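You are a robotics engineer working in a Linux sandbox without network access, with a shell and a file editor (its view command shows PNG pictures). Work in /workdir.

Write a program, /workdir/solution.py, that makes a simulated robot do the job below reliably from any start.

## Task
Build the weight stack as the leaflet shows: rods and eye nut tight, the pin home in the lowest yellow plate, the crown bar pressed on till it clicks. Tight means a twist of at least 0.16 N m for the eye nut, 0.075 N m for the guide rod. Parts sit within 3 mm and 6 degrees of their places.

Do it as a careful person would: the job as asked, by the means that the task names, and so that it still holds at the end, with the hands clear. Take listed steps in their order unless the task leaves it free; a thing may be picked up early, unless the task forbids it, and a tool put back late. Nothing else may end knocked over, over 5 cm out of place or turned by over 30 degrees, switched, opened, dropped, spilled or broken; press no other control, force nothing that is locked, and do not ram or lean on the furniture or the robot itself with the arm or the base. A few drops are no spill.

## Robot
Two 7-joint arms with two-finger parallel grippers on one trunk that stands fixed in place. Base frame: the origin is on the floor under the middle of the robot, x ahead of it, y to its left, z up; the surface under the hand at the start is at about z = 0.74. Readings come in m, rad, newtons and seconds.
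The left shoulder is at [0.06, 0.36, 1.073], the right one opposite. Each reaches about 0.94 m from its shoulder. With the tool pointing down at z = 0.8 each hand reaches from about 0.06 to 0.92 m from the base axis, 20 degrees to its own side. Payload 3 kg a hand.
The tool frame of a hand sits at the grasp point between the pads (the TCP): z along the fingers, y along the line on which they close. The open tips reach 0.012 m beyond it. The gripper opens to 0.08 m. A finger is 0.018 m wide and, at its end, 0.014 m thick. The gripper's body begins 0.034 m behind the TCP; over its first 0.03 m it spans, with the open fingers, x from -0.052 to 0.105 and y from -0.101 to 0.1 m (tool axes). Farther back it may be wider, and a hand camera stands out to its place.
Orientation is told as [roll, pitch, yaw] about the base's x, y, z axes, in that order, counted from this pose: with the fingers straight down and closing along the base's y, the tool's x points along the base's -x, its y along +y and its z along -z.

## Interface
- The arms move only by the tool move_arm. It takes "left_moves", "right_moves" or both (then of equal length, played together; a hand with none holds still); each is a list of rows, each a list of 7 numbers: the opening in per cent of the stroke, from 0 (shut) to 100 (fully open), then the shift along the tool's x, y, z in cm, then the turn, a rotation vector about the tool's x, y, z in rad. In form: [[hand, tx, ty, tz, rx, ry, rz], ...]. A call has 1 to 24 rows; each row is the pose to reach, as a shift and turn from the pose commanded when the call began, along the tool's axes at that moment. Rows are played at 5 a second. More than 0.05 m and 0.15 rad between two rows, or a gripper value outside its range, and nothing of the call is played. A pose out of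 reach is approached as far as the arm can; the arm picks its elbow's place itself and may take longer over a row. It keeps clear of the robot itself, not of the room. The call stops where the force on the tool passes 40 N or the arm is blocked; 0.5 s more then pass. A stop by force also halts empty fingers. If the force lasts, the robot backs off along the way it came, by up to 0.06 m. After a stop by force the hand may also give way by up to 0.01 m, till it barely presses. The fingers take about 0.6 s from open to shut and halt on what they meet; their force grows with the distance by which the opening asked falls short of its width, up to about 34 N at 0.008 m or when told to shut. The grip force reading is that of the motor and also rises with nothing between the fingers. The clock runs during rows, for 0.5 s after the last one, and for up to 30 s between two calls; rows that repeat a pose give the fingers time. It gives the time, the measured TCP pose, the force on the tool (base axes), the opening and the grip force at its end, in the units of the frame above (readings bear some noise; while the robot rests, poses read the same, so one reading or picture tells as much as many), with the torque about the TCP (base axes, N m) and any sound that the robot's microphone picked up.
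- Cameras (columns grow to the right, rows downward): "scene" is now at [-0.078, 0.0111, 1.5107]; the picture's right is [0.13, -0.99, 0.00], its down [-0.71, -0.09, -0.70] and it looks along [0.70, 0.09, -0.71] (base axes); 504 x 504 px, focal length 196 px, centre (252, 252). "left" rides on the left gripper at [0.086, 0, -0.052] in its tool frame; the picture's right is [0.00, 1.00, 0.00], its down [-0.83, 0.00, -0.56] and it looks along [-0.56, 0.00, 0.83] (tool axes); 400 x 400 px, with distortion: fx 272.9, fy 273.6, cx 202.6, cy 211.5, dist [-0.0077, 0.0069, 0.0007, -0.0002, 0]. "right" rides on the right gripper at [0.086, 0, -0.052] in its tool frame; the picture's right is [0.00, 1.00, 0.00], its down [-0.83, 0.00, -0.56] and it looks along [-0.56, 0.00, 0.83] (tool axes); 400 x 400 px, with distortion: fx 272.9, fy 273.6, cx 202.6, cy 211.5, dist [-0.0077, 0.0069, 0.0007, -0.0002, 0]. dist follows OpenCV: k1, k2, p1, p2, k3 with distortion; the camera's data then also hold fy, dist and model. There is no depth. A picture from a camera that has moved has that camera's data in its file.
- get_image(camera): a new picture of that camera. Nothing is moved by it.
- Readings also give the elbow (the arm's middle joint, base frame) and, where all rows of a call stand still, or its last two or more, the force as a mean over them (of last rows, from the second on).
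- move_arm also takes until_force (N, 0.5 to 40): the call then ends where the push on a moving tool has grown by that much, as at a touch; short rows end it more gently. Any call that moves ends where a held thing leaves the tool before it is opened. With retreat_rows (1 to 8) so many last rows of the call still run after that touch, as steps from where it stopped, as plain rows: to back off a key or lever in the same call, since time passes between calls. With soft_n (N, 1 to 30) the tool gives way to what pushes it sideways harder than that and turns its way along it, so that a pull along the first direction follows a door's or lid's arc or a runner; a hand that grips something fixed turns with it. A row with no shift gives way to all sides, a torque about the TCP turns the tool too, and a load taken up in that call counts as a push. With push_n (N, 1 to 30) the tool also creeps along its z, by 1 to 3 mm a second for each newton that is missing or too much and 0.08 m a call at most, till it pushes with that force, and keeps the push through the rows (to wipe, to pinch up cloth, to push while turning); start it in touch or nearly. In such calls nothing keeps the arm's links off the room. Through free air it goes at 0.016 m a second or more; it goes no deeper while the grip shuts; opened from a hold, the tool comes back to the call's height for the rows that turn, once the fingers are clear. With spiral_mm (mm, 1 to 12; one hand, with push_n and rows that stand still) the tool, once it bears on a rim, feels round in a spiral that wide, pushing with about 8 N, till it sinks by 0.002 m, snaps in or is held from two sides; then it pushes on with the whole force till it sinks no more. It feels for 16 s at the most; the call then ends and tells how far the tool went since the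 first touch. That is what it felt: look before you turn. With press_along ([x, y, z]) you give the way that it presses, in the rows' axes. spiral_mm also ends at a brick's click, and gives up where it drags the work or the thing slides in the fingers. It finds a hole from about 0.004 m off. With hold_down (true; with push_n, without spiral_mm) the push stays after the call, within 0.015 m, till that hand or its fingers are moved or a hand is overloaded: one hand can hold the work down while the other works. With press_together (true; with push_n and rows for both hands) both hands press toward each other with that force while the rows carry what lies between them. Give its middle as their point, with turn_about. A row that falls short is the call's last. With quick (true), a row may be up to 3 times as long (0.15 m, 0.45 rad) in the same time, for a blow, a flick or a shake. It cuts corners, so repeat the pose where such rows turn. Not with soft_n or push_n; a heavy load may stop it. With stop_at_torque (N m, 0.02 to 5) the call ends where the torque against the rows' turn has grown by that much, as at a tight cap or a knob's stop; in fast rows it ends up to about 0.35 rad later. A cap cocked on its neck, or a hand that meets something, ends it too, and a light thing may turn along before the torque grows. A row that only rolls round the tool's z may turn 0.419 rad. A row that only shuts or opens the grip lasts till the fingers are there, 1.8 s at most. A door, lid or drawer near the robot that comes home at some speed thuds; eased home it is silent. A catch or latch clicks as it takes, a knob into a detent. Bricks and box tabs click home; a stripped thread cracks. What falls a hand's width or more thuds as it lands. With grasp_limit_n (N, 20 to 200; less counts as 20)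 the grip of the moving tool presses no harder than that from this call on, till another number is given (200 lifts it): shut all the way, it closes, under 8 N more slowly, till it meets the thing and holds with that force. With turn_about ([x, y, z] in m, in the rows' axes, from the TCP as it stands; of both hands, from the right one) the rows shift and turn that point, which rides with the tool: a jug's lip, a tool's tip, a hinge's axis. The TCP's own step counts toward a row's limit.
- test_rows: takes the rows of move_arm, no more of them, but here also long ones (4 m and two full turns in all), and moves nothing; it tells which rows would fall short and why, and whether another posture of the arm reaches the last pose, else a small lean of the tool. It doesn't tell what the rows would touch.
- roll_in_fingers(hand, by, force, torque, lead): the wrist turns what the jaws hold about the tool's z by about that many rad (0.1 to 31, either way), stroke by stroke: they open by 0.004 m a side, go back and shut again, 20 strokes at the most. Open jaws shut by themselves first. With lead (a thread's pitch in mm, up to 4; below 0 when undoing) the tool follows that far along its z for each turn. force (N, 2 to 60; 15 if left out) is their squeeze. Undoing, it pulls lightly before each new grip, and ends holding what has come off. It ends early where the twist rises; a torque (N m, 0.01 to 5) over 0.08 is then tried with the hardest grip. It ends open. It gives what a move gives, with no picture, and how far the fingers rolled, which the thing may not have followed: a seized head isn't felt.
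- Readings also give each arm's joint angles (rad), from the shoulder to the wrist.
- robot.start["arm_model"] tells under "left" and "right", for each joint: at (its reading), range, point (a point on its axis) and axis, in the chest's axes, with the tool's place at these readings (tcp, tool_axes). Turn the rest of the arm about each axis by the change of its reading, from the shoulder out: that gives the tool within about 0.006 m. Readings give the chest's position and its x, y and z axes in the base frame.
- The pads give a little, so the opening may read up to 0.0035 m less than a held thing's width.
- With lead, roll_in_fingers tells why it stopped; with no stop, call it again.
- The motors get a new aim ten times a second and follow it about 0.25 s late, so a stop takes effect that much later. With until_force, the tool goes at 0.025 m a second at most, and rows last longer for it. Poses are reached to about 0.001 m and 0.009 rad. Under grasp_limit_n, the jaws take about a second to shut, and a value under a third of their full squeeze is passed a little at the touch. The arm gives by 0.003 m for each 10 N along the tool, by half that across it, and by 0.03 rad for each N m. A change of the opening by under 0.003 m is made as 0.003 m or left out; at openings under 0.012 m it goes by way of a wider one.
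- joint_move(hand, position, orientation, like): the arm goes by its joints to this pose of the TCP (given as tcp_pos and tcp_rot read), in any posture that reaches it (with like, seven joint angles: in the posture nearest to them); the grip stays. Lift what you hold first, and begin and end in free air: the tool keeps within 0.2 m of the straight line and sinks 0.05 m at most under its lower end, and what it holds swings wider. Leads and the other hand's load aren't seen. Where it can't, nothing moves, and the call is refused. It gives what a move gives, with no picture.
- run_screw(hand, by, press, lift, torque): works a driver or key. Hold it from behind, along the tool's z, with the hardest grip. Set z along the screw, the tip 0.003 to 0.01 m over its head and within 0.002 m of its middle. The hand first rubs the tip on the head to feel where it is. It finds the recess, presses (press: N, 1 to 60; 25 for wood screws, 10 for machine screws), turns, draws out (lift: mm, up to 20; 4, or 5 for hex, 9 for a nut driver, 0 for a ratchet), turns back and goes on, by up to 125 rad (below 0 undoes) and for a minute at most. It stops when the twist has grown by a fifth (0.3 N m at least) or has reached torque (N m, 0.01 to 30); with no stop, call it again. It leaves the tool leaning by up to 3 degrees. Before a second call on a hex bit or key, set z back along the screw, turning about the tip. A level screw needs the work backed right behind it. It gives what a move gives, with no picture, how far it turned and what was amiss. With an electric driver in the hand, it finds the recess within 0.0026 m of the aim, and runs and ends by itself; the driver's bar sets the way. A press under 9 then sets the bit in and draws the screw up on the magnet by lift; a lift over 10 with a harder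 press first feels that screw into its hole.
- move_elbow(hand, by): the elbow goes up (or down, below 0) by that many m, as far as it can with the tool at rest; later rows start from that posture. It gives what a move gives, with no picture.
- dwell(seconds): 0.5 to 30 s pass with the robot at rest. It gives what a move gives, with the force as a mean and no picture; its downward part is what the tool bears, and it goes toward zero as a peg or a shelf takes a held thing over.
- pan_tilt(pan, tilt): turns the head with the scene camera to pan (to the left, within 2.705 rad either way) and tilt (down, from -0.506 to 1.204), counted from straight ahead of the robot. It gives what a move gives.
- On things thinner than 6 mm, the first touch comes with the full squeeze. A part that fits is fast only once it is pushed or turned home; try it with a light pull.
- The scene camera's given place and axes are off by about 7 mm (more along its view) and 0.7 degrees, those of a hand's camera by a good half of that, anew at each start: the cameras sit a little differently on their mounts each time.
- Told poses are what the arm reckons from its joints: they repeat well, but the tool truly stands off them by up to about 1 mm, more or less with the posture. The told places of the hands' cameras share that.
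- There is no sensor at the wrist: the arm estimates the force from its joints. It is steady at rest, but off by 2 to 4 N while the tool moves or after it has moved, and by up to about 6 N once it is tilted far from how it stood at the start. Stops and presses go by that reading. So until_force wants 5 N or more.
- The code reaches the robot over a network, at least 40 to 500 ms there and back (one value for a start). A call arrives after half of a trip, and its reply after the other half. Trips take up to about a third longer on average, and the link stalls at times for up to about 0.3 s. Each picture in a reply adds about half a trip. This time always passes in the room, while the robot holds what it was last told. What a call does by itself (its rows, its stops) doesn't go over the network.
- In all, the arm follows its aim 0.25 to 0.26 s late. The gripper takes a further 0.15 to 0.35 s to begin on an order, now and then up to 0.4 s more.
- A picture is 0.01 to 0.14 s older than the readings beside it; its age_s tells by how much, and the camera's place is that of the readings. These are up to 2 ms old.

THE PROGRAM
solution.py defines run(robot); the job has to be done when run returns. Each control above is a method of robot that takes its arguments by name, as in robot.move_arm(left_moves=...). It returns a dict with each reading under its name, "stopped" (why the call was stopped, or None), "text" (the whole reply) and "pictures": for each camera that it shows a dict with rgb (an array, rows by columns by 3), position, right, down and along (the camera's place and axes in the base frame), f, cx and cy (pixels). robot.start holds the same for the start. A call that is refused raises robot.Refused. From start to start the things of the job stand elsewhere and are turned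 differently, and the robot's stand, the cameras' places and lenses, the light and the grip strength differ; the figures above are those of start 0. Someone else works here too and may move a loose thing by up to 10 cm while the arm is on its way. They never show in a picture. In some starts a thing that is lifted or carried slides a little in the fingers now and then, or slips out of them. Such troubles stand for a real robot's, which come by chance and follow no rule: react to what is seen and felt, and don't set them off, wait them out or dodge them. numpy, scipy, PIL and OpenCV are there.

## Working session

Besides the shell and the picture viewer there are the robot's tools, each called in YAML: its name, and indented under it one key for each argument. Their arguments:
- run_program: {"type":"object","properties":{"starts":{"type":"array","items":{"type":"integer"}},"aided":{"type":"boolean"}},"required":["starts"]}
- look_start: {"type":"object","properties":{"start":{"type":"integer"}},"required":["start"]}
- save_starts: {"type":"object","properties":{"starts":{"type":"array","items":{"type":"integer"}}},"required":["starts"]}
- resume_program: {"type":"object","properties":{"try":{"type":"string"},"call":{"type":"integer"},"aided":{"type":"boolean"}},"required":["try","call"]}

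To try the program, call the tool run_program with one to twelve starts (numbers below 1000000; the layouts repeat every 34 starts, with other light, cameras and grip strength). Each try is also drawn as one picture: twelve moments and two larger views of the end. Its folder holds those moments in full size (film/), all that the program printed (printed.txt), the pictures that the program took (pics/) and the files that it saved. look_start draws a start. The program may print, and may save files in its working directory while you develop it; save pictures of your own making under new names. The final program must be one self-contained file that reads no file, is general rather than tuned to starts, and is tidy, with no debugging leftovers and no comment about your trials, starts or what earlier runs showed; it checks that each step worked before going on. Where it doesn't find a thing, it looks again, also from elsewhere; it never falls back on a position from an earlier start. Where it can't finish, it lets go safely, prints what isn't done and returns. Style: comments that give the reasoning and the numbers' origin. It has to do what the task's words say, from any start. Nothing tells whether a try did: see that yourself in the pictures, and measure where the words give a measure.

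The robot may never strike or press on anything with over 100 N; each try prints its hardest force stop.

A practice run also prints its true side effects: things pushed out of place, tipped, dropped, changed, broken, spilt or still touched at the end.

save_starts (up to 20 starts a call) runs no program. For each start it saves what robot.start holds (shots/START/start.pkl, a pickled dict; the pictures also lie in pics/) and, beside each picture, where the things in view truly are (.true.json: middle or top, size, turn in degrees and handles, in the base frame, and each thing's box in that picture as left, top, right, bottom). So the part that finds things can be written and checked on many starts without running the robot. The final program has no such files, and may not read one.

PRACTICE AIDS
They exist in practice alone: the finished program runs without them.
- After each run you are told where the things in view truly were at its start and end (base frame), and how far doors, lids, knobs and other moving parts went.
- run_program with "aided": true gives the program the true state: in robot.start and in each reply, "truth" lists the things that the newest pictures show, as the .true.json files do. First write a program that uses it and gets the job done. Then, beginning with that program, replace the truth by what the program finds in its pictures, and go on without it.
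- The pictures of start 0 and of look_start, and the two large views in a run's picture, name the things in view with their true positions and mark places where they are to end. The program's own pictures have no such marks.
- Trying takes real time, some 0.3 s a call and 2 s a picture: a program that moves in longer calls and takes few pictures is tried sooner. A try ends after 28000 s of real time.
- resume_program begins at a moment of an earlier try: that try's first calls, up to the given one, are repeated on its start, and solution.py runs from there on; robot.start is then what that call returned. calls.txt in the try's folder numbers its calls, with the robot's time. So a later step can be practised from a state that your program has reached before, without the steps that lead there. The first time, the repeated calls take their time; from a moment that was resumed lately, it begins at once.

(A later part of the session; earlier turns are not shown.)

```bash
cd /workdir; cat src/f_motion.py src/h_planning.py
```

```text
# ----------------------------------------------------------------------------------------------
# What is where, and ways through it
# ----------------------------------------------------------------------------------------------
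TABLE = 0.74


class Thing:
    def __init__(self, kind, part, T):
        self.kind, self.part, self.T = kind, part, T
        self.bulk = getattr(part, "bulk", part.solids)
        self.skin = cloud(self.bulk, {"clutter": 0.012, "wall": 0.04}.get(kind, 0.006))
        self.resting = T  # how it lay when it was last picked up
        self.entered = False  # in its hole or on its rods, so that it can be let go
        self.built = False  # finished, and seen in its place
        self.lost = False  # out of the hand, and not yet seen again
        self.share = 0.0  # how well the pictures showed it when it was found

    def at(self, T):
        """The same thing imagined at another pose."""
        twin = copy.copy(self)
        twin.T = T
        return twin

    @property
    def p(self):
        return self.T[:3, 3]

    @property
    def top(self):
        return self.points()[:, 2].max()

    @property
    def standing(self):
        """Whether a rod or the head plate offers its top to a hand."""
        return self.part in (ROD, HEAD) and self.T[2, 2] > 0.3

    @property
    def upended(self):
        """Whether a part has come to stand on an edge or end."""
        return abs(self.T[2, 2]) < 0.6 if self.part in (PLATE, CROWN, BUFFER, PIN) else self.standing and self.T[2, 2] < 0.9

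    @property
    def askew(self):
        """Whether a part lies in any other way than flat on the table."""
        if self.part is NUT:
            return self.p[2] > TABLE + 0.016
        return self.part in (ROD, HEAD) or self.T[2, 2] < 0.998 or abs(self.p[2] - TABLE - KINDS[self.kind].height) > 0.003

    def solids(self):
        return [s.moved(self.T) for s in self.part.solids]

    def points(self):
        return np.column_stack([apply(self.T, self.skin[:, :3]), self.skin[:, 3]])


class Space:
    """The obstacles as one arm meets them, with its present opening and load.

    A clearance is by how much the arm keeps more than the wanted distance from them.
    """

    def __init__(self, arm, things, opening=None, load=()):
        self.chain = arm.chain
        self.opening = arm.opening if opening is None else opening
        self.load = load
        points = np.vstack([np.zeros((0, 4))] + [t.points() for t in things])
        self.points = points[points[:, 2] > TABLE + 2 * MM]
        # Sorted into cubes of 30 mm, only the points near a link need be looked at.
        cubes = np.floor(self.points[:, :3] / 0.03)
        _, first, self.cube = np.unique(cubes @ (1, 300, 90000), return_index=True, return_inverse=True)
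        self.middles, self.radii = (cubes[first] + 0.5) * 0.03, np.full(len(first), 0.026)
        np.maximum.at(self.radii, self.cube, 0.026 + self.points[:, 3])

    def near(self, gaps):
        """The points of those cubes whose middles have such gaps to a thing that they may touch it."""
        close = gaps < self.radii
        return self.points[close[self.cube]] if close.any() else self.points[:0]

    def hand(self, T):
        boxes, back = hand_boxes(self.opening), inv(T)
        lowest = T[2, 3] + boxes[:, :3] @ T[2, :3] - boxes[:, 3:6] @ np.abs(T[2, :3])
        least = (lowest - TABLE - np.where(boxes[:, 6] > 0.002, boxes[:, 6], 0)).min()
        middles = apply(back, self.middles)
        gaps = np.linalg.norm(middles - (0, 0, -0.07), axis=1) - 0.15
        gaps[gaps < self.radii] = box_gaps(middles[gaps < self.radii], boxes).min(1) - 0.006
        near = self.near(gaps)
        least = (box_gaps(apply(back, near[:, :3]), boxes) - boxes[:, 6] - near[:, 3:]).min(initial=least)
        for solid in self.load:
            near, placed = self.near(solid.distance(middles) - 0.008), solid.moved(T)
            least = min(least, placed.T[2, 3] - solid.half @ np.abs(placed.T[2, :3]) - TABLE - 0.008)
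            least = (placed.distance(near[:, :3]) - near[:, 3] - 0.008).min(initial=least)
        return min(float(least), 0.001)

    def clearance(self, q):
        capsules, T = self.chain.capsules(q)
        a, b, need = capsules[:, :3], capsules[:, 3:6], capsules[:, 6] + capsules[:, 7]
        least = min(self.hand(T), (np.minimum(a[:, 2], b[:, 2]) - need - TABLE).min())
        for k, gaps in enumerate((segment_gaps(self.middles[:, None], a, b) - need).T):
            near = self.near(gaps)
            if len(near):
                least = min(least, (segment_gaps(near[:, :3], a[k], b[k]) - near[:, 3]).min() - need[k])
        return float(least)

    def straight(self, q, target, least=0.0):
        """The posture at the end of a straight move to target, if the arm gets there clear."""
        for T in ramp(self.chain.forward(q)[0], target, 0.02):
            q = self.chain.inverse(T, q)
            if q is None or self.clearance(q) < least:
                return None
        return q

    def sweep(self, a, b, least):
        """Poses on the way from posture a to b with all joints turning evenly, if it is clear."""
        A, B = self.chain.forward(a)[0], self.chain.forward(b)[0]
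        n = int(max(norm(A[:3, 3] - B[:3, 3]) / 0.015, np.abs(a - b).max() / 0.1)) + 1
        order = sorted(range(1, n + 1), key=lambda k: -(k & -k))  # coarse first, to fail early
        if any(self.clearance(a + (b - a) * k / n) < least for k in order):
            return None
        return [self.chain.forward(a + (b - a) * k / n)[0] for k in range(1, n + 1)]

    def raised(self, q, z):
        """The posture lifted to the height z, drawn in where the arm's length asks for it."""
        T = self.chain.forward(q)[0]
        if T[2, 3] >= z:
            return q
        inward = unit((self.chain.points[1] - T[:3, 3]) * (1, 1, 0))
        for drawn in (0, 0.03, 0.07, 0.12):
            up = self.chain.inverse(pose((z - T[2, 3]) * EZ + drawn * inward) @ T, q)
            if up is not None:
                return up
        return None

    def route(self, a, b):
        """Poses from posture a to b: direct, else over the things in between."""
        ends = [min(0, self.clearance(q) - 0.001) for q in (a, b)]
        for z in (0, 0.86, 0.94, 1.05, 1.13, 1.26):
            stops = [a, self.raised(a, z), self.raised(b, z), b]
            if any(q is None for q in stops):
                continue
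            legs = []
            least = [ends[0], min(ends[0] * (stops[1] is a), ends[1] * (stops[2] is b)), ends[1]]
            for k in (1, 0, 2):
                legs.append([] if stops[k] is stops[k + 1] else self.sweep(stops[k], stops[k + 1], least[k]))
                if legs[-1] is None:
                    break
            else:
                return legs[1] + legs[0] + legs[2]
        return None


def thinned(start, poses, step=0.045, angle=0.135):
    """As few of the poses as keep each row within the robot's limits."""
    out = [start]
    for T, ahead in zip(poses, poses[1:] + [None]):
        if ahead is None or norm(ahead[:3, 3] - out[-1][:3, 3]) > step or norm(rotvec(inv(out[-1]) @ ahead)) > angle:
            out += ramp(out[-1], T, step + 0.002, angle + 0.005)
    return out[1:]
# ----------------------------------------------------------------------------------------------
# Choosing grips
# ----------------------------------------------------------------------------------------------
HOVER = 0.04
TIP_GAP = 2.5 * MM  # between the fingertips and the table: the arm is good to about 1.5 mm


def tip_drop(pitch):
    """How far the fingers' lowest corner lies under the TCP."""
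    return 0.012 * np.cos(pitch) + 0.009 * abs(np.sin(pitch))


class Grip:
    """A tool pose on a part. A `fitting` grip serves to build the part in, others only to move it."""

    def __init__(self, T, openings, cost, fitting):
        self.T, self.openings, self.cost, self.fitting = T, openings, cost, fitting
        self.arm, self.opening, self.above = None, None, None


def grips(thing):
    """The grips on a part that lies on the table, best first.

    Leaning the hand gains reach (0.08 m at 30 degrees) and gets it out from under other things.
    """
    p, yaw, width = thing.p, yaw_of(thing.T), KINDS[thing.kind].width
    pitches = (0, 0.15, -0.15, 0.3, -0.33, 0.45, 0.6, 0.75)
    out = []

    def add(at, yaw, pitch, cost, fitting, z=None, width=width):
        T = tool_pose((*at[:2], TABLE + TIP_GAP + tip_drop(pitch) if z is None else z), yaw, pitch)
        cost += abs(pitch) + 2 * (not fitting)
        out.append(Grip(T, (width + 0.012, width + 0.006), cost, fitting))
        if z is None:
            # Wide open and to one side: the closing jaws then slide the part over to the middle.
            aside = (STROKE - width) / 2 - 0.003
            out.extend(Grip(T @ shift(y=y), (STROKE,), cost + 0.5, fitting) for y in (-aside, aside))

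    if thing.part is BUFFER:
        for a, pitch in itertools.product(np.arange(16) * np.pi / 8, pitches):
            add(p, a, pitch, 0.02 * abs(wrap(a)), True)
    elif thing.part is PIN:
        # It goes into the stack from a hand that leans back, so that the hand's body stays clear.
        for a, pitch in itertools.product((0, np.pi), pitches):
            add(apply(thing.T, -0.003 * EX), yaw + a, pitch, 0, a == 0 and pitch < -0.3)
    elif thing.part is NUT and thing.T[2, 2] > 0.9:
        for a, pitch in itertools.product((0, np.pi), pitches):
            add(p, yaw + a, pitch, 0, pitch == 0, p[2] + RING_AT + 0.0175, 0.006)
    elif thing.part is NUT:
        # By the collar, the camera on the side of the mouth: that leaves the ring to the other hand.
        for a, pitch in itertools.product((-np.pi / 2, np.pi / 2), pitches):
            add(apply(thing.T, -0.003 * EZ), yaw + a, pitch, 0, a < 0 and -0.2 < pitch < 0.4)
    else:
        for a, pitch, x in itertools.product((0, np.pi), pitches, (0, 0.02, -0.02, 0.035, -0.035, 0.052, -0.052)):
            add(apply(thing.T, x * EX), yaw + a, pitch, 12 * abs(x), x == 0 and abs(pitch) < 0.2)
    return sorted(out, key=lambda g: g.cost)


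def plan_grip(arms, candidates, things, routed=True):
    """The first of the candidates that an arm can come down on, and get to, clear of the things."""
    spaces = {arm: Space(arm, things) for arm in arms}
    for grip in candidates:
        for arm in sorted(arms, key=lambda arm: arm.chain.stretch(grip.T)):
            space = spaces[arm]
            for space.opening in grip.openings:
                if arm.chain.stretch(grip.T) > 1 or space.hand(grip.T) < 0:
                    continue
                for q in arm.chain.postures(grip.T):
                    above = space.straight(q, shift(z=HOVER) @ grip.T) if space.clearance(q) >= 0 else None
                    if above is not None and (not routed or space.route(arm.q, above) is not None):
                        grip.arm, grip.opening, grip.above = arm, space.opening, above
                        return grip
                break
    return None


def presses(arm, thing):
    """Tool poses that set the shut fingertips, or one open finger, on top of a part to drag it."""
    out, top = [], thing.top
    if thing.part is NUT:  # the finger would slide off its round collar, but it nests in the ring
        thing = thing.at(thing.T @ shift(z=RING_AT + 0.002))
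        top = thing.p[2] + 0.003
    outward = np.arctan2(*(thing.p - arm.chain.points[1])[1::-1])
    places = (0, 0.028, -0.028, 0.055, -0.055) if isinstance(thing.part, Bar) else (0,)
    leans = [(0, 0)] + list(itertools.product((0.15, 0.3, 0.45, 0.6, 0.8), (0, 0.5, -0.5, 1, -1, 1.6, -1.6)))
    for (lean, way), spin, finger in itertools.product(leans, np.arange(12) * np.pi / 6, (0, 1, -1)):
        R = rot((outward + way) * EZ) @ rot(-lean * EY) @ rot(spin * EZ) @ DOWN
        tips = CORNERS[1::2] * (0.009, 0.007 if finger else 0.014, 0.012) + finger * (STROKE / 2 + 0.007) * EY
        corners = tips @ R.T
        touching = corners[corners[:, 2] < corners[:, 2].min() + MM].mean(0)
        for x in places:
            T = pose(np.append(apply(thing.T, x * EX)[:2], top) - touching, R)
            if arm.chain.stretch(T) < 1:
                cost = 12 * abs(x) + 0.3 * lean + 0.1 * abs(way) + 0.1 * abs(np.sin(2 * spin)) + 0.2 * abs(finger)
                out.append(Grip(T, (STROKE * abs(finger),), cost, False))
                out[-1].along = x
    return out


def towed(T, along, step):
    """Where a part at T ends when its point `along` from the middle is dragged by `step`.

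    A bar swings in like a trailer whose axle lies beyond its middle, at (length squared / 12) / along.
    """
    if along == 0:
        return pose(step) @ T
    hitch, axle = apply(T, along * EX) + step, apply(T, -(0.13 ** 2 / 12) / along * EX)
    way = unit(hitch - axle) * np.sign(along)
    return frame(hitch - along * way, EZ, way)


def plan_drag(arms, thing, things, table):
    """A press on the part, and the tool's path to where a hand can grip the part.

    Where no press gets that far, the path ends with the part as near to the robot as may be.
    """
    spaces = {arm: Space(arm, things) for arm in arms}
    around = spaces[arms[0]].points
    around = around[(around[:, 2] < thing.top + 0.01) & (np.linalg.norm(around[:, :3] - thing.p, axis=1) < 0.36)]
    known = {}

    def room(T):
        gaps = [(s.distance(around[:, :3]) - around[:, 3]).min(initial=1) for s in thing.at(T).solids()]
        return min(*gaps, T[0, 3] - table[0] - 0.07, table[3] - T[1, 3] - 0.07, 0.008)

    def grippable(T):
        key = round(T[0, 3] / 0.012), round(T[1, 3] / 0.012), round(yaw_of(T) / 0.2)
        if key not in known:
            known[key] = plan_grip(arms, grips(thing.at(T)), things + [thing.at(T)], False) is not None
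        return known[key]

    def far(T):
        ends = apply(T, np.outer((-1, 1), 0.05 * EX) if isinstance(thing.part, Bar) else np.zeros((1, 3)))
        return min(norm((end - arm.chain.points[1])[:2]) for arm in arms for end in ends)

    def paths(space, press):
        """Shortest first, the paths (tool pose, part pose) on which both stay clear."""
        queue = [(0, (0, 0), [(press.T, thing.T)], space.chain.inverse(press.T, press.above))]
        seen = {(0, 0)}
        while queue:
            length, node, path, q = heapq.heappop(queue)
            yield path
            for d in sorted(itertools.product((-1, 0, 1), repeat=2), key=norm):
                ahead, step = (node[0] + d[0], node[1] + d[1]), 0.015 * np.array([*d, 0])
                tool, part = pose(step) @ path[-1][0], towed(path[-1][1], press.along, step)
                if ahead in seen or length > 0.2 or room(part) < room(path[-1][1]):
                    continue
                seen.add(ahead)
                there = space.chain.inverse(tool, q) if space.chain.stretch(tool) < 1 and space.hand(tool) >= 0 else None
                if there is not None and space.clearance(there) >= 0:
                    heapq.heappush(queue, (length + norm(step), ahead, path + [(tool, part)], there))

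    best, tried = (far(thing.T) - 0.015, None), 0
    for arm, press in sorted(((arm, g) for arm in arms for g in presses(arm, thing)), key=lambda c: c[1].cost):
        spaces[arm].opening = press.openings[0]
        if spaces[arm].hand(shift(z=-0.004) @ press.T) < 0 or plan_grip([arm], [press], things) is None:
            continue
        for path in paths(spaces[arm], press):
            tried += 1
            if len(path) > 2 and grippable(path[-2][1]) and grippable(path[-1][1]):
                return press, path[1:], True
            if far(path[-1][1]) < best[0]:
                best = far(path[-1][1]), (press, path[1:], False)
        if tried > 1500:
            break
    return best[1]
```

```bash
cd /workdir; cat src/g_finding.py
```

```text
# ----------------------------------------------------------------------------------------------
# Finding things: colour classes on a map seen from above, then the edge fit
# ----------------------------------------------------------------------------------------------
OTHER, RED, YELLOW, GREEN, BLUE, DARK, PALE, GREY = range(8)
CELL = 0.003
AREA = (0.18, 1.11, -0.72, 0.81)  # x and y limits of the map: all that the arms can reach


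def tones(rgb):
    """Log red over green, log blue over green, and log brightness: light shifts only the last."""
    log = np.log(rgb + 8)
    return np.stack([log[..., 0] - log[..., 1], log[..., 2] - log[..., 1], log.mean(-1)], -1)


def wood_tint(views):
    """The table's tint in one camera: the commonest warm tint in its pictures."""
    tints = np.vstack([tones(v.img[::4, ::4]).reshape(-1, 3)[:, :2] for v in views])
    tint = np.array([0.11, -0.19])
    for width in (0.12, 0.08, 0.05, 0.04):
        tint = np.median(tints[np.linalg.norm(tints - tint, axis=1) < width], axis=0)
    return tint


def rise(x, a, b):
    return np.clip((x - a) / (b - a), 0, 1)


def classes(view):
    """How far each pixel belongs to each class, 0 to 1.

    Against the wood, which keeps its tint within 0.05 in sun and shade, grey parts lie at
    (-0.11, 0.2), red at (0.75, 0.1), yellow at (0.05, -0.75) and green at (-0.6, -0.3).
    """
    if view.classes is None:
        t = tones(view.img)
        u, v, light = t[..., 0] - view.wood[0], t[..., 1] - view.wood[1], t[..., 2]
        odd = rise(np.hypot(u, v), 0.07, 0.13)
        odd[(view.img[..., 0] > 245) & (np.abs(u) < 0.2) & (np.abs(v) < 0.11)] = 0  # wood in full sun
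        wood = cv2.resize(np.dstack([(1 - odd) * light, 1 - odd]), (50, 50), interpolation=cv2.INTER_AREA)
        wood = cv2.GaussianBlur(wood, (0, 0), 3) + 0.02 * wood.mean((0, 1)) + 1e-6
        light = light - cv2.resize(wood[..., 0] / wood[..., 1], light.shape[::-1])
        plain = rise(np.hypot(u + 0.08, v - 0.15), 0.32, 0.22)
        dark = plain * rise(light, -0.35, -0.7)
        maps = [np.maximum(odd, rise(light, -0.6, -0.9)),
                rise(u, 0.2, 0.4) * rise(v, -0.2, -0.05),
                rise(v, -0.2, -0.4) * rise(np.abs(u), 0.3, 0.2),
                rise(u, -0.2, -0.35) * rise(v, 0.05, -0.08),
                rise(v, 0.4, 0.6) * rise(v + u, 0.05, 0.2),
                dark, plain * odd * rise(light, -0.15, 0.1), plain * np.maximum(odd, dark)]
        view.classes = np.dstack(maps).astype(np.float32)
    return view.classes


def shadow_of(view, solids):
    """Where the solids are in the picture, with a margin."""
    mask = np.zeros(view.rgb.shape[:2], np.uint8)
    for solid in solids:
        corners = apply(solid.T, CORNERS * (solid.half + 2 * MM))
        if ((corners - view.eye) @ view.cam[:3, 2]).min() > 0.005:
            cv2.fillConvexPoly(mask, cv2.convexHull(view.project(corners).astype(np.int32)), 1)
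    return mask > 0


def clear_sight(view, solids):
    """1 where the picture is free of the camera's own fingers and of the given solids."""
    return np.float32(~shadow_of(view, view.fingers() + list(solids)))


class Map:
    """The colour classes on the level z, averaged over the views that see each cell."""

    def __init__(self, views, z, area=AREA, solids=()):
        self.corner = np.array(area[::2])
        xs, ys = np.arange(area[0], area[1], CELL), np.arange(area[2], area[3], CELL)
        self.points = np.stack(np.meshgrid(xs, ys, [z], indexing="ij"), -1)[:, :, 0]
        total = np.zeros((len(xs), len(ys), 8), np.float32)
        weights = np.zeros((len(xs), len(ys)), np.float32)
        for view in views:
            sight = self.points - view.eye
            near = sight @ view.cam[:3, 2] > 0.68 * np.linalg.norm(sight, axis=-1)
            if not near.any():
                continue
            uv = view.project(self.points[near])
            # Steep views count most: they show the least of a thing's sides and shadow.
            weight = view.inside(uv) * view.sample(uv, clear_sight(view, solids)) * unit(sight[near])[:, 2] ** 4
            total[near] += view.sample(uv, classes(view)) * weight[:, None]
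            weights[near] += weight
        self.seen = weights > 0.02
        self.share = total / np.maximum(weights, 0.02)[..., None]

    def covered(self, things, margin):
        """The cells within margin of the things' outlines."""
        mask = np.zeros(self.seen.shape, np.uint8)
        for solid in (s for thing in things for s in thing.solids()):
            corners = self.cell(apply(solid.T, CORNERS * (solid.half + margin)))
            cv2.fillConvexPoly(mask, cv2.convexHull(corners[:, ::-1].astype(np.int32)), 1)
        return mask > 0

    def cell(self, points):
        return np.round((np.asarray(points)[..., :2] - self.corner) / CELL).astype(int)

    def bars(self, layer, size, count, least):
        """Poses where a rectangle of that size is full of the layer and its surround is not."""
        n = int(np.hypot(*size[:2]) / 2 / CELL) + 5
        grid = np.stack(np.meshgrid(*[np.arange(-n, n + 1) * CELL] * 2, indexing="ij"), -1)
        yaws, scores = np.arange(36) * np.pi / 36, []
        for yaw in yaws:
            out = (np.abs(grid @ rot(yaw * EZ)[:2, :2]) - np.array(size[:2]) / 2).max(-1)
            inner, outer = rise(out, CELL / 2, -CELL / 2), rise(np.abs(out - 0.008), 0.006, 0.003)
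            scores.append(cv2.filter2D(layer, -1, inner / inner.sum() - 0.7 * outer / outer.sum()))
        best, found = np.max(scores, axis=0), []
        while len(found) < count and best.max() > least:
            i, j = np.unravel_index(best.argmax(), best.shape)
            found.append(flat(*self.points[i, j], yaws[np.argmax([s[i, j] for s in scores])]))
            taken = np.abs(apply(inv(found[-1]), self.points))[..., :2] < np.array(size[:2]) * (0.75, 0.8)
            best[taken.all(-1)] = 0
        return found

    def spots(self, layer, radius, count, least, surround=0.7):
        """Places where a disc of that radius is full of the layer and its surround is not."""
        n = int(radius / CELL) + 5
        out = np.hypot(*np.meshgrid(*[np.arange(-n, n + 1) * CELL] * 2)) - radius
        inner, outer = rise(out, CELL / 2, -CELL / 2), rise(np.abs(out - 0.009), 0.005, 0.003)
        score, found = cv2.filter2D(layer, -1, inner / inner.sum() - surround * outer / outer.sum()), []
        while len(found) < count and score.max() > least:
            found.append(self.points[np.unravel_index(score.argmax(), score.shape)])
            score[np.linalg.norm(self.points - found[-1], axis=-1) < 1.8 * radius] = 0
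        return found


def best_views(views, p, count=3, solids=()):
    """The nearest views that show the place p."""
    around = p + 0.02 * np.array([[0, 0, 0], EX, -EX, EY, -EY])
    return sorted((v for v in views if v.sees(around, solids).sum() >= 3), key=lambda v: norm(v.eye - p))[:count]


def solids_of(things):
    return [s for thing in things for s in thing.solids()]


def find_base(views):
    """The large grey plate with a yellow stripe along one side; the stripe tells its front."""
    chart = Map(views, TABLE + BASE.size[2])
    yellow = cv2.dilate(chart.share[..., YELLOW], np.ones((7, 7)))
    stripe = line((-0.09, -0.052, 0), (0.09, -0.052, 0), 20)[:, :3]

    def striped(T):
        i, j = np.clip(chart.cell(apply(T, stripe)), 0, np.array(yellow.shape) - 1).T
        return np.median(yellow[i, j])

    poses = [T @ shift(z=-BASE.size[2] / 2) @ turn(z=a)
             for T in chart.bars(chart.share[..., GREY], BASE.size, 4, 0.3) for a in (0, np.pi)]
    return max((T for T in poses if striped(T) > 0.08), key=striped, default=None)


def find_fixture(views, part, height, size):
    """A tall thing on the table, by the grey face of that size at that height."""
    chart, best = Map(views, TABLE + height), Fit(None)
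    for T in chart.bars(chart.share[..., GREY], size, 25, 0.15):
        near = best_views(views, T[:3, 3], 4)
        if near:
            T = search(part, shift(z=-height) @ T, near[0],
                       {0: span(0.009, 0.0015), 1: span(0.012, 0.0015), 5: span(0.09, 0.045)})[0]
            best = max(best, fit(part, T, near, ON_TABLE), key=lambda f: f.share)
        if best.share > 0.6:
            break
    return best.T if best.share > 0.45 else None


ON_TABLE = np.array([0.005, 0.005, 0, 0, 0, 0.1])  # what is unknown of a thing that lies flat


class Kind:
    """A kind of part: its model, colour class, height when lying, and how it is gripped.

    `tilts` are rotation vectors for the ways in which it may lie after a fall.
    """

    def __init__(self, name, part, colour, count, height, width, tilts, squeeze=0.0):
        self.name, self.part, self.colour, self.count = name, part, colour, count
        self.height, self.width, self.tilts, self.squeeze = height, width, tilts, squeeze
        self.unknown = ON_TABLE * (1, 1, 1, 1, 1, part is not BUFFER)
        self.unknown_askew = np.array([0.006] * 3 + [0.1 * (part is not PIN), 0.1, 0.1 * (part not in (BUFFER, ROD))])


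BAR_TILTS = [(0, 0, 0), (0, 0.13, 0), (0, 0.3, 0), (0.45, 0, 0), (np.pi / 2, 0, 0)]
KINDS = {k.name: k for k in (
    Kind("red", PLATE, RED, 4, 0.006, 0.036, BAR_TILTS),
    Kind("yellow", PLATE, YELLOW, 3, 0.006, 0.036, BAR_TILTS),
    Kind("green", PLATE, GREEN, 3, 0.006, 0.036, BAR_TILTS),
    Kind("crown", CROWN, PALE, 1, 0.006, 0.032, BAR_TILTS),
    # A buffer is rubber: jaws set 3.5 mm under its width hold it with 5 N and leave its hole round.
    Kind("buffer", BUFFER, DARK, 4, 0.007, 0.030, [(0, 0, 0), (0.5, 0, 0), (np.pi / 2, 0, 0)], 0.0265),
    Kind("pin", PIN, BLUE, 1, 0.0105, 0.021, [(0, a, 0) for a in (0, 0.2, -0.3, -np.pi / 2)]),
    Kind("nut", NUT, OTHER, 1, 0.0115, 0.020, [rotvec(T) for T in NUT_RESTS]),
    Kind("rod", ROD, GREY, 2, 0.006, 0.012, [(0, np.pi / 2 - a, 0) for a in (0, 0.07, 0.14)]),
    Kind("head", HEAD, GREY, 1, 0.018, 0.012, [(1.475, 0, 0), rotvec(TRIPOD)]))}


def guesses(chart, kind, free):
    """For each blob of the kind's colour and size on the free cells, the poses that it may have."""
    layer, z = chart.share[..., kind.colour] * free, TABLE + kind.height
    if isinstance(kind.part, Bar):
        layer = layer + 0.3 * ~chart.seen * cv2.dilate(layer, np.ones((21, 21)))
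        return [[flat(*T[:2, 3], z, yaw_of(T))] for T in chart.bars(layer, kind.part.size, kind.count + 2, 0.2)]
    if kind.part is BUFFER:
        return [[flat(*p[:2], z)] for p in chart.spots(layer, 0.014, kind.count + 3, 0.25)]
    return [[flat(*p[:2], z, a) for a in np.arange(16) * np.pi / 8] for p in chart.spots(layer, 0.011, 3, 0.15)]


def strangeness(view, kind, known):
    """How far each pixel shows something of this kind's colour that the known things do not account for."""
    tinted = kind.colour in (RED, YELLOW, GREEN, BLUE)
    layer = classes(view)[..., kind.colour if tinted or kind.colour == DARK else GREY].copy()
    for base in (t for t in known if t.part is BASE and not tinted):
        on_base, light = shadow_of(view, base.solids()), tones(view.img)[..., 2]
        if on_base.any():
            lighter = light[on_base] - np.median(light[on_base])
            layer[on_base] *= rise(-lighter if kind.colour == DARK else np.abs(lighter), 0.15, 0.45)
    alike = [t for t in known if t.kind in (kind.name, "clutter") or not (tinted or t.part in (PLATE, BASE) or t.kind == "wall")]
    layer[shadow_of(view, view.fingers() + solids_of(alike))] = 0.3  # there it may be, or not
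    return layer


def nut_near(views, p, solids=(), base=None):
    """The nut's pose near p, and how well its outline there parts steel from the wood, or from the base.

    Polished steel is full of false edges, so the outline is placed first and the edges only refine it.
    """
    balls = np.vstack([circle(RING_AT * EZ, 0.013, 24, EX, EZ)[:, :4] * (1, 1, 1, 0) + (0, 0, 0, 0.003)]
                      + [circle(z * EZ, 0.006, 8)[:, :4] * (1, 1, 1, 0) + (0, 0, 0, 0.004) for z in (-0.003, 0.003)])
    sheet = np.array(list(itertools.product(span(0.03, 0.002), repeat=2)))
    steps = np.array([(x, y, 0) for x in span(0.016, 0.002) for y in span(0.016, 0.002)])
    layers = [strangeness(v, KINDS["nut"], [base]) if base else (classes(v)[..., GREY] + classes(v)[..., PALE]) / 2 for v in views]
    layers = [cv2.GaussianBlur(layer, (0, 0), 1) for layer in layers]

    def outline_scores(T, steps):
        total = 0
        for view, layer in zip(views, layers):
            middle = apply(T, 0.016 * EZ)
            scale = view.f[0] / ((middle - view.eye) @ view.cam[:3, 2])
            uv = view.project(middle) + sheet * scale
            gap = np.linalg.norm(uv[:, None] - view.project(apply(T, balls[:, :3])), axis=-1) / scale
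            gap = (gap - balls[:, 3]).min(1)
            moved = (view.project(middle + steps) - view.project(middle))[:, None]
            for cells, sign in ((gap < -0.5 * MM, 1), ((gap > 0.001) & (gap < 0.005), -1)):
                total = total + sign * view.sample(uv[cells] + moved, layer).mean(1)
        return total / len(views)

    trials = []
    for rest, yaw in itertools.product(NUT_RESTS, np.arange(24) * np.pi / 12):
        T = flat(*p[:2], base.top if base else TABLE, yaw) @ rest
        T[:2, 3] -= 0.015 * T[:2, 2]
        scores = outline_scores(T, steps)
        trials.append((scores.max(), pose(steps[scores.argmax()]) @ T @ inv(rest), rest))
    results = []
    for _, T, rest in sorted(trials, key=lambda t: -t[0])[:6]:
        f = close_fit(Group((NUT, rest)), T, views, (0.003, 0.003, 0.0007, 0, 0, 0.15), 0.003, solids)
        results.append(Fit(f.T @ rest, (f.share + outline_scores(f.T @ rest, np.zeros((1, 3)))[0]) / 2))
    return max(results, key=lambda f: f.share)


def find_loose(views, kinds, known, area=AREA):
    """The parts of these kinds that lie on the table apart from the known things, best first."""
    tall = solids_of(t for t in known if t.top > TABLE + 0.03)
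    chart = Map(views, TABLE + 0.011, area, tall)
    free = ~chart.covered(known, 0.004) & ~chart.covered([t for t in known if t.kind == "clutter"], 0.015)
    found = []
    for kind in kinds:
        fits = []
        if kind.part is NUT:
            spots = chart.spots(chart.share[..., OTHER] * free, 0.015, 5, 0.1)
            fits = [nut_near(near, p, tall) for p in spots if (near := best_views(views, p, 3, tall))]
        for poses in [] if kind.part is NUT else guesses(chart, kind, free):
            near = best_views(views, poses[0][:3, 3], 3, tall)
            scale = max(1, 0.25 / norm(near[0].eye - poses[0][:3, 3])) if near else 1
            rough = [fit(kind.part, T, near[:2], kind.unknown, (5 * scale, 3 * scale, 2), tall) for T in poses]
            fits.append(fit(kind.part, max(rough, key=lambda f: f.share).T, near, kind.unknown, (3, 2, 1.5), tall))
        new = []
        for f in sorted(fits, key=lambda f: -f.share):
            # True parts show 0.6 to 1 of their edges, look-alikes under 0.5.
            if f.share > (0.35 if kind.part is NUT else 0.55) and all(norm(f.T[:3, 3] - t.p) > 0.02 for t in new):
                new.append(Thing(kind.name, kind.part, f.T))
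                new[-1].share = f.share
        found += new[:kind.count]
        free &= ~chart.covered(new[:kind.count], 0.008)
    return found


def face_up(kind, T):
    """The same pose of a symmetric part with its z as far up as may be; dead flat if it nearly lies so."""
    if kind.part is PIN and abs(T[2, 0]) < 0.99:
        T = frame(T[:3, 3], EZ - T[2, 0] * T[:3, 0], T[:3, 0])
    elif kind.part in (PLATE, CROWN, BUFFER) and T[2, 2] < 0:
        T = T @ turn(x=np.pi)
    return T if Thing(kind.name, kind.part, T).askew else flat(*T[:2, 3], TABLE + kind.height, yaw_of(T))


def find_fallen(views, kind, known, area):
    """Parts of this kind that lie anyhow: propped up, on an edge, or on top of others. Best first.

    Space is filled in as far as all pictures show the part's colour there, and the part's
    shape is tried in that at each place, yaw and tilt. The edges then decide among the best.
    """
    cell, layer_height = 0.004, 0.006
    xs, ys = np.arange(area[0], area[1], cell), np.arange(area[2], area[3], cell)
    zs = np.arange(layer_height / 2, 0.13 if kind.part is HEAD else 0.066, layer_height)
    grid = np.stack(np.meshgrid(xs, ys, TABLE + zs, indexing="ij"), -1)
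    filled, count = np.zeros(grid.shape[:3], np.float32), np.zeros(grid.shape[:3], np.float32)
    for view in views:
        near = unit(grid[:, :, 0] - view.eye) @ view.cam[:3, 2] > 0.68
        if near.any():
            uv = view.project(grid[near])
            filled[near] += view.inside(uv) * np.sqrt(view.sample(uv, strangeness(view, kind, known)))
            count[near] += view.inside(uv)
    filled = ((filled + 0.1) / (count + 0.3)) ** 2

    model, trials = Thing(kind.name, kind.part, HERE), []
    middle = (model.skin[:, :3].min(0) + model.skin[:, :3].max(0)) / 2
    size = np.linalg.norm(model.skin[:, :3] - middle, axis=1).max()
    around = np.stack(np.meshgrid(*[span(size + 0.016, cell)] * 2, zs, indexing="ij"), -1)
    for tilt in kind.tilts:
        rest, own = turn(*tilt) @ pose(-middle), []
        points = model.at(rest).points()
        rest = shift(z=-(points[:, 2] - points[:, 3]).min()) @ rest
        for yaw in np.arange(0, 2 * np.pi, min(0.5, 0.011 / size)):
            gap = np.min([s.moved(turn(z=yaw) @ rest).distance(around) for s in model.bulk], axis=0)
            inner, outer = rise(gap, 0.001, -0.002), rise(np.abs(gap - 0.008), 0.004, 0.002)
            kernel = inner / inner.sum() - 0.6 * outer / outer.sum()
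            for lift in (0, 2, 3):  # on the table, on a plate, on the base
                score = sum(cv2.filter2D(filled[..., k + lift], -1, kernel[..., k])
                            for k in range(len(zs) - lift) if kernel[..., k].any())
                i, j = np.unravel_index(score.argmax(), score.shape)
                own.append((score[i, j], flat(xs[i], ys[j], TABLE + lift * layer_height, yaw) @ rest))
        trials += sorted(own, key=lambda t: -t[0])[:5]

    tall, found = solids_of(t for t in known if t.top > TABLE + 0.03), []
    for score, T in trials:
        near = best_views(views, apply(T, middle), 4, tall) if score > 0.12 else []
        if len(near) < 2:
            continue
        if kind.part is NUT:
            f = nut_near(near, apply(T, middle), tall, next(t for t in known if t.part is BASE))
        else:
            f = close_fit(Group((kind.part, pose(-middle))), T @ pose(middle), near, kind.unknown_askew, 0.006, tall)
            f.T = face_up(kind, f.T @ pose(-middle))
        thing = Thing(kind.name, kind.part, f.T)
        thing.share = f.share
        LOG("  fallen?", kind.name, score, f.share, f.count, apply(f.T, middle), f.T[2, :3])
        sunk = any(s.distance(apply(f.T, model.skin[:, :3])).min() < -0.004 for s in solids_of(known))
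        if f.share > (0.35 if kind.part is NUT else 0.5) and thing.points()[:, 2].min() > TABLE - 0.004 and not sunk:
            found.append(thing)
    return sorted(found, key=lambda t: -t.share)


class Clutter:
    """Things that are no part of the job, as upright blocks on their footprints."""

    def __init__(self, solids):
        self.solids = solids


def find_clutter(views, known):
    """The table's outline, and what stands on it besides the known things.

    The racks of the kit next door are 0.11 m tall. The leaflets, large and pale, lean back by 31
    degrees from their front edge and reach 0.27 m.
    """
    chart = Map(views, TABLE + 0.004, solids=solids_of(t for t in known if t.top > TABLE + 0.03))

    def opened(mask, n):
        return cv2.morphologyEx(mask.astype(np.uint8), cv2.MORPH_OPEN, np.ones((n, n)))

    def blobs(mask):
        return [c[:, 0, ::-1] * CELL + chart.corner
                for c in cv2.findContours(mask, cv2.RETR_EXTERNAL, cv2.CHAIN_APPROX_SIMPLE)[0]]

    # Rows of parts and bands of sunlight may cut the bare wood into several patches.
    wood = opened(chart.seen & (cv2.blur(chart.share[..., OTHER], (5, 5)) < 0.45), 15)
    outline = np.vstack([c for c in blobs(wood) if cv2.contourArea(c.astype(np.float32)) > 0.015])
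    low, high = outline.min(0), outline.max(0)
    on_table = ((chart.points[..., :2] > low + 0.02) & (chart.points[..., :2] < high - 0.02)).all(-1)
    taken = opened((chart.share[..., OTHER] > 0.55) & on_table & ~chart.covered(known, 0.012), 5)
    taken = opened(cv2.morphologyEx(taken, cv2.MORPH_CLOSE, np.ones((5, 5))), 15)
    things = []
    for blob in blobs(taken):
        (x, y), (a, b), degrees = cv2.minAreaRect(blob.astype(np.float32))
        yaw = wrap(np.radians(degrees), np.pi / 2)
        a, b = (a, b) if abs(wrap(np.radians(degrees) - yaw, np.pi)) < 0.1 else (b, a)
        T = flat(x, y, TABLE, yaw)
        inside = (np.abs(apply(inv(T), chart.points)[..., :2]) < (a / 2, b / 2)).all(-1)
        if x + a / 2 > high[0] - 0.06 and a > 0.08:
            solids = [box((0.1, b + 0.004, 0.31), (0.05, 0, 0.155)).moved(shift(x=-a / 2 - 0.003) @ turn(y=0.5))]
        else:
            solids = [box((a + 0.006, b + 0.006, 0.115), (0, 0, 0.0575))]
        things.append(Thing("clutter", Clutter(solids), T))
    things.append(Thing("wall", Clutter([box((MM, 1.5, 0.4), (0, 0, 0.2))]), flat(high[0], 0, TABLE)))
    return (low[0], high[0], low[1], high[1]), things
```

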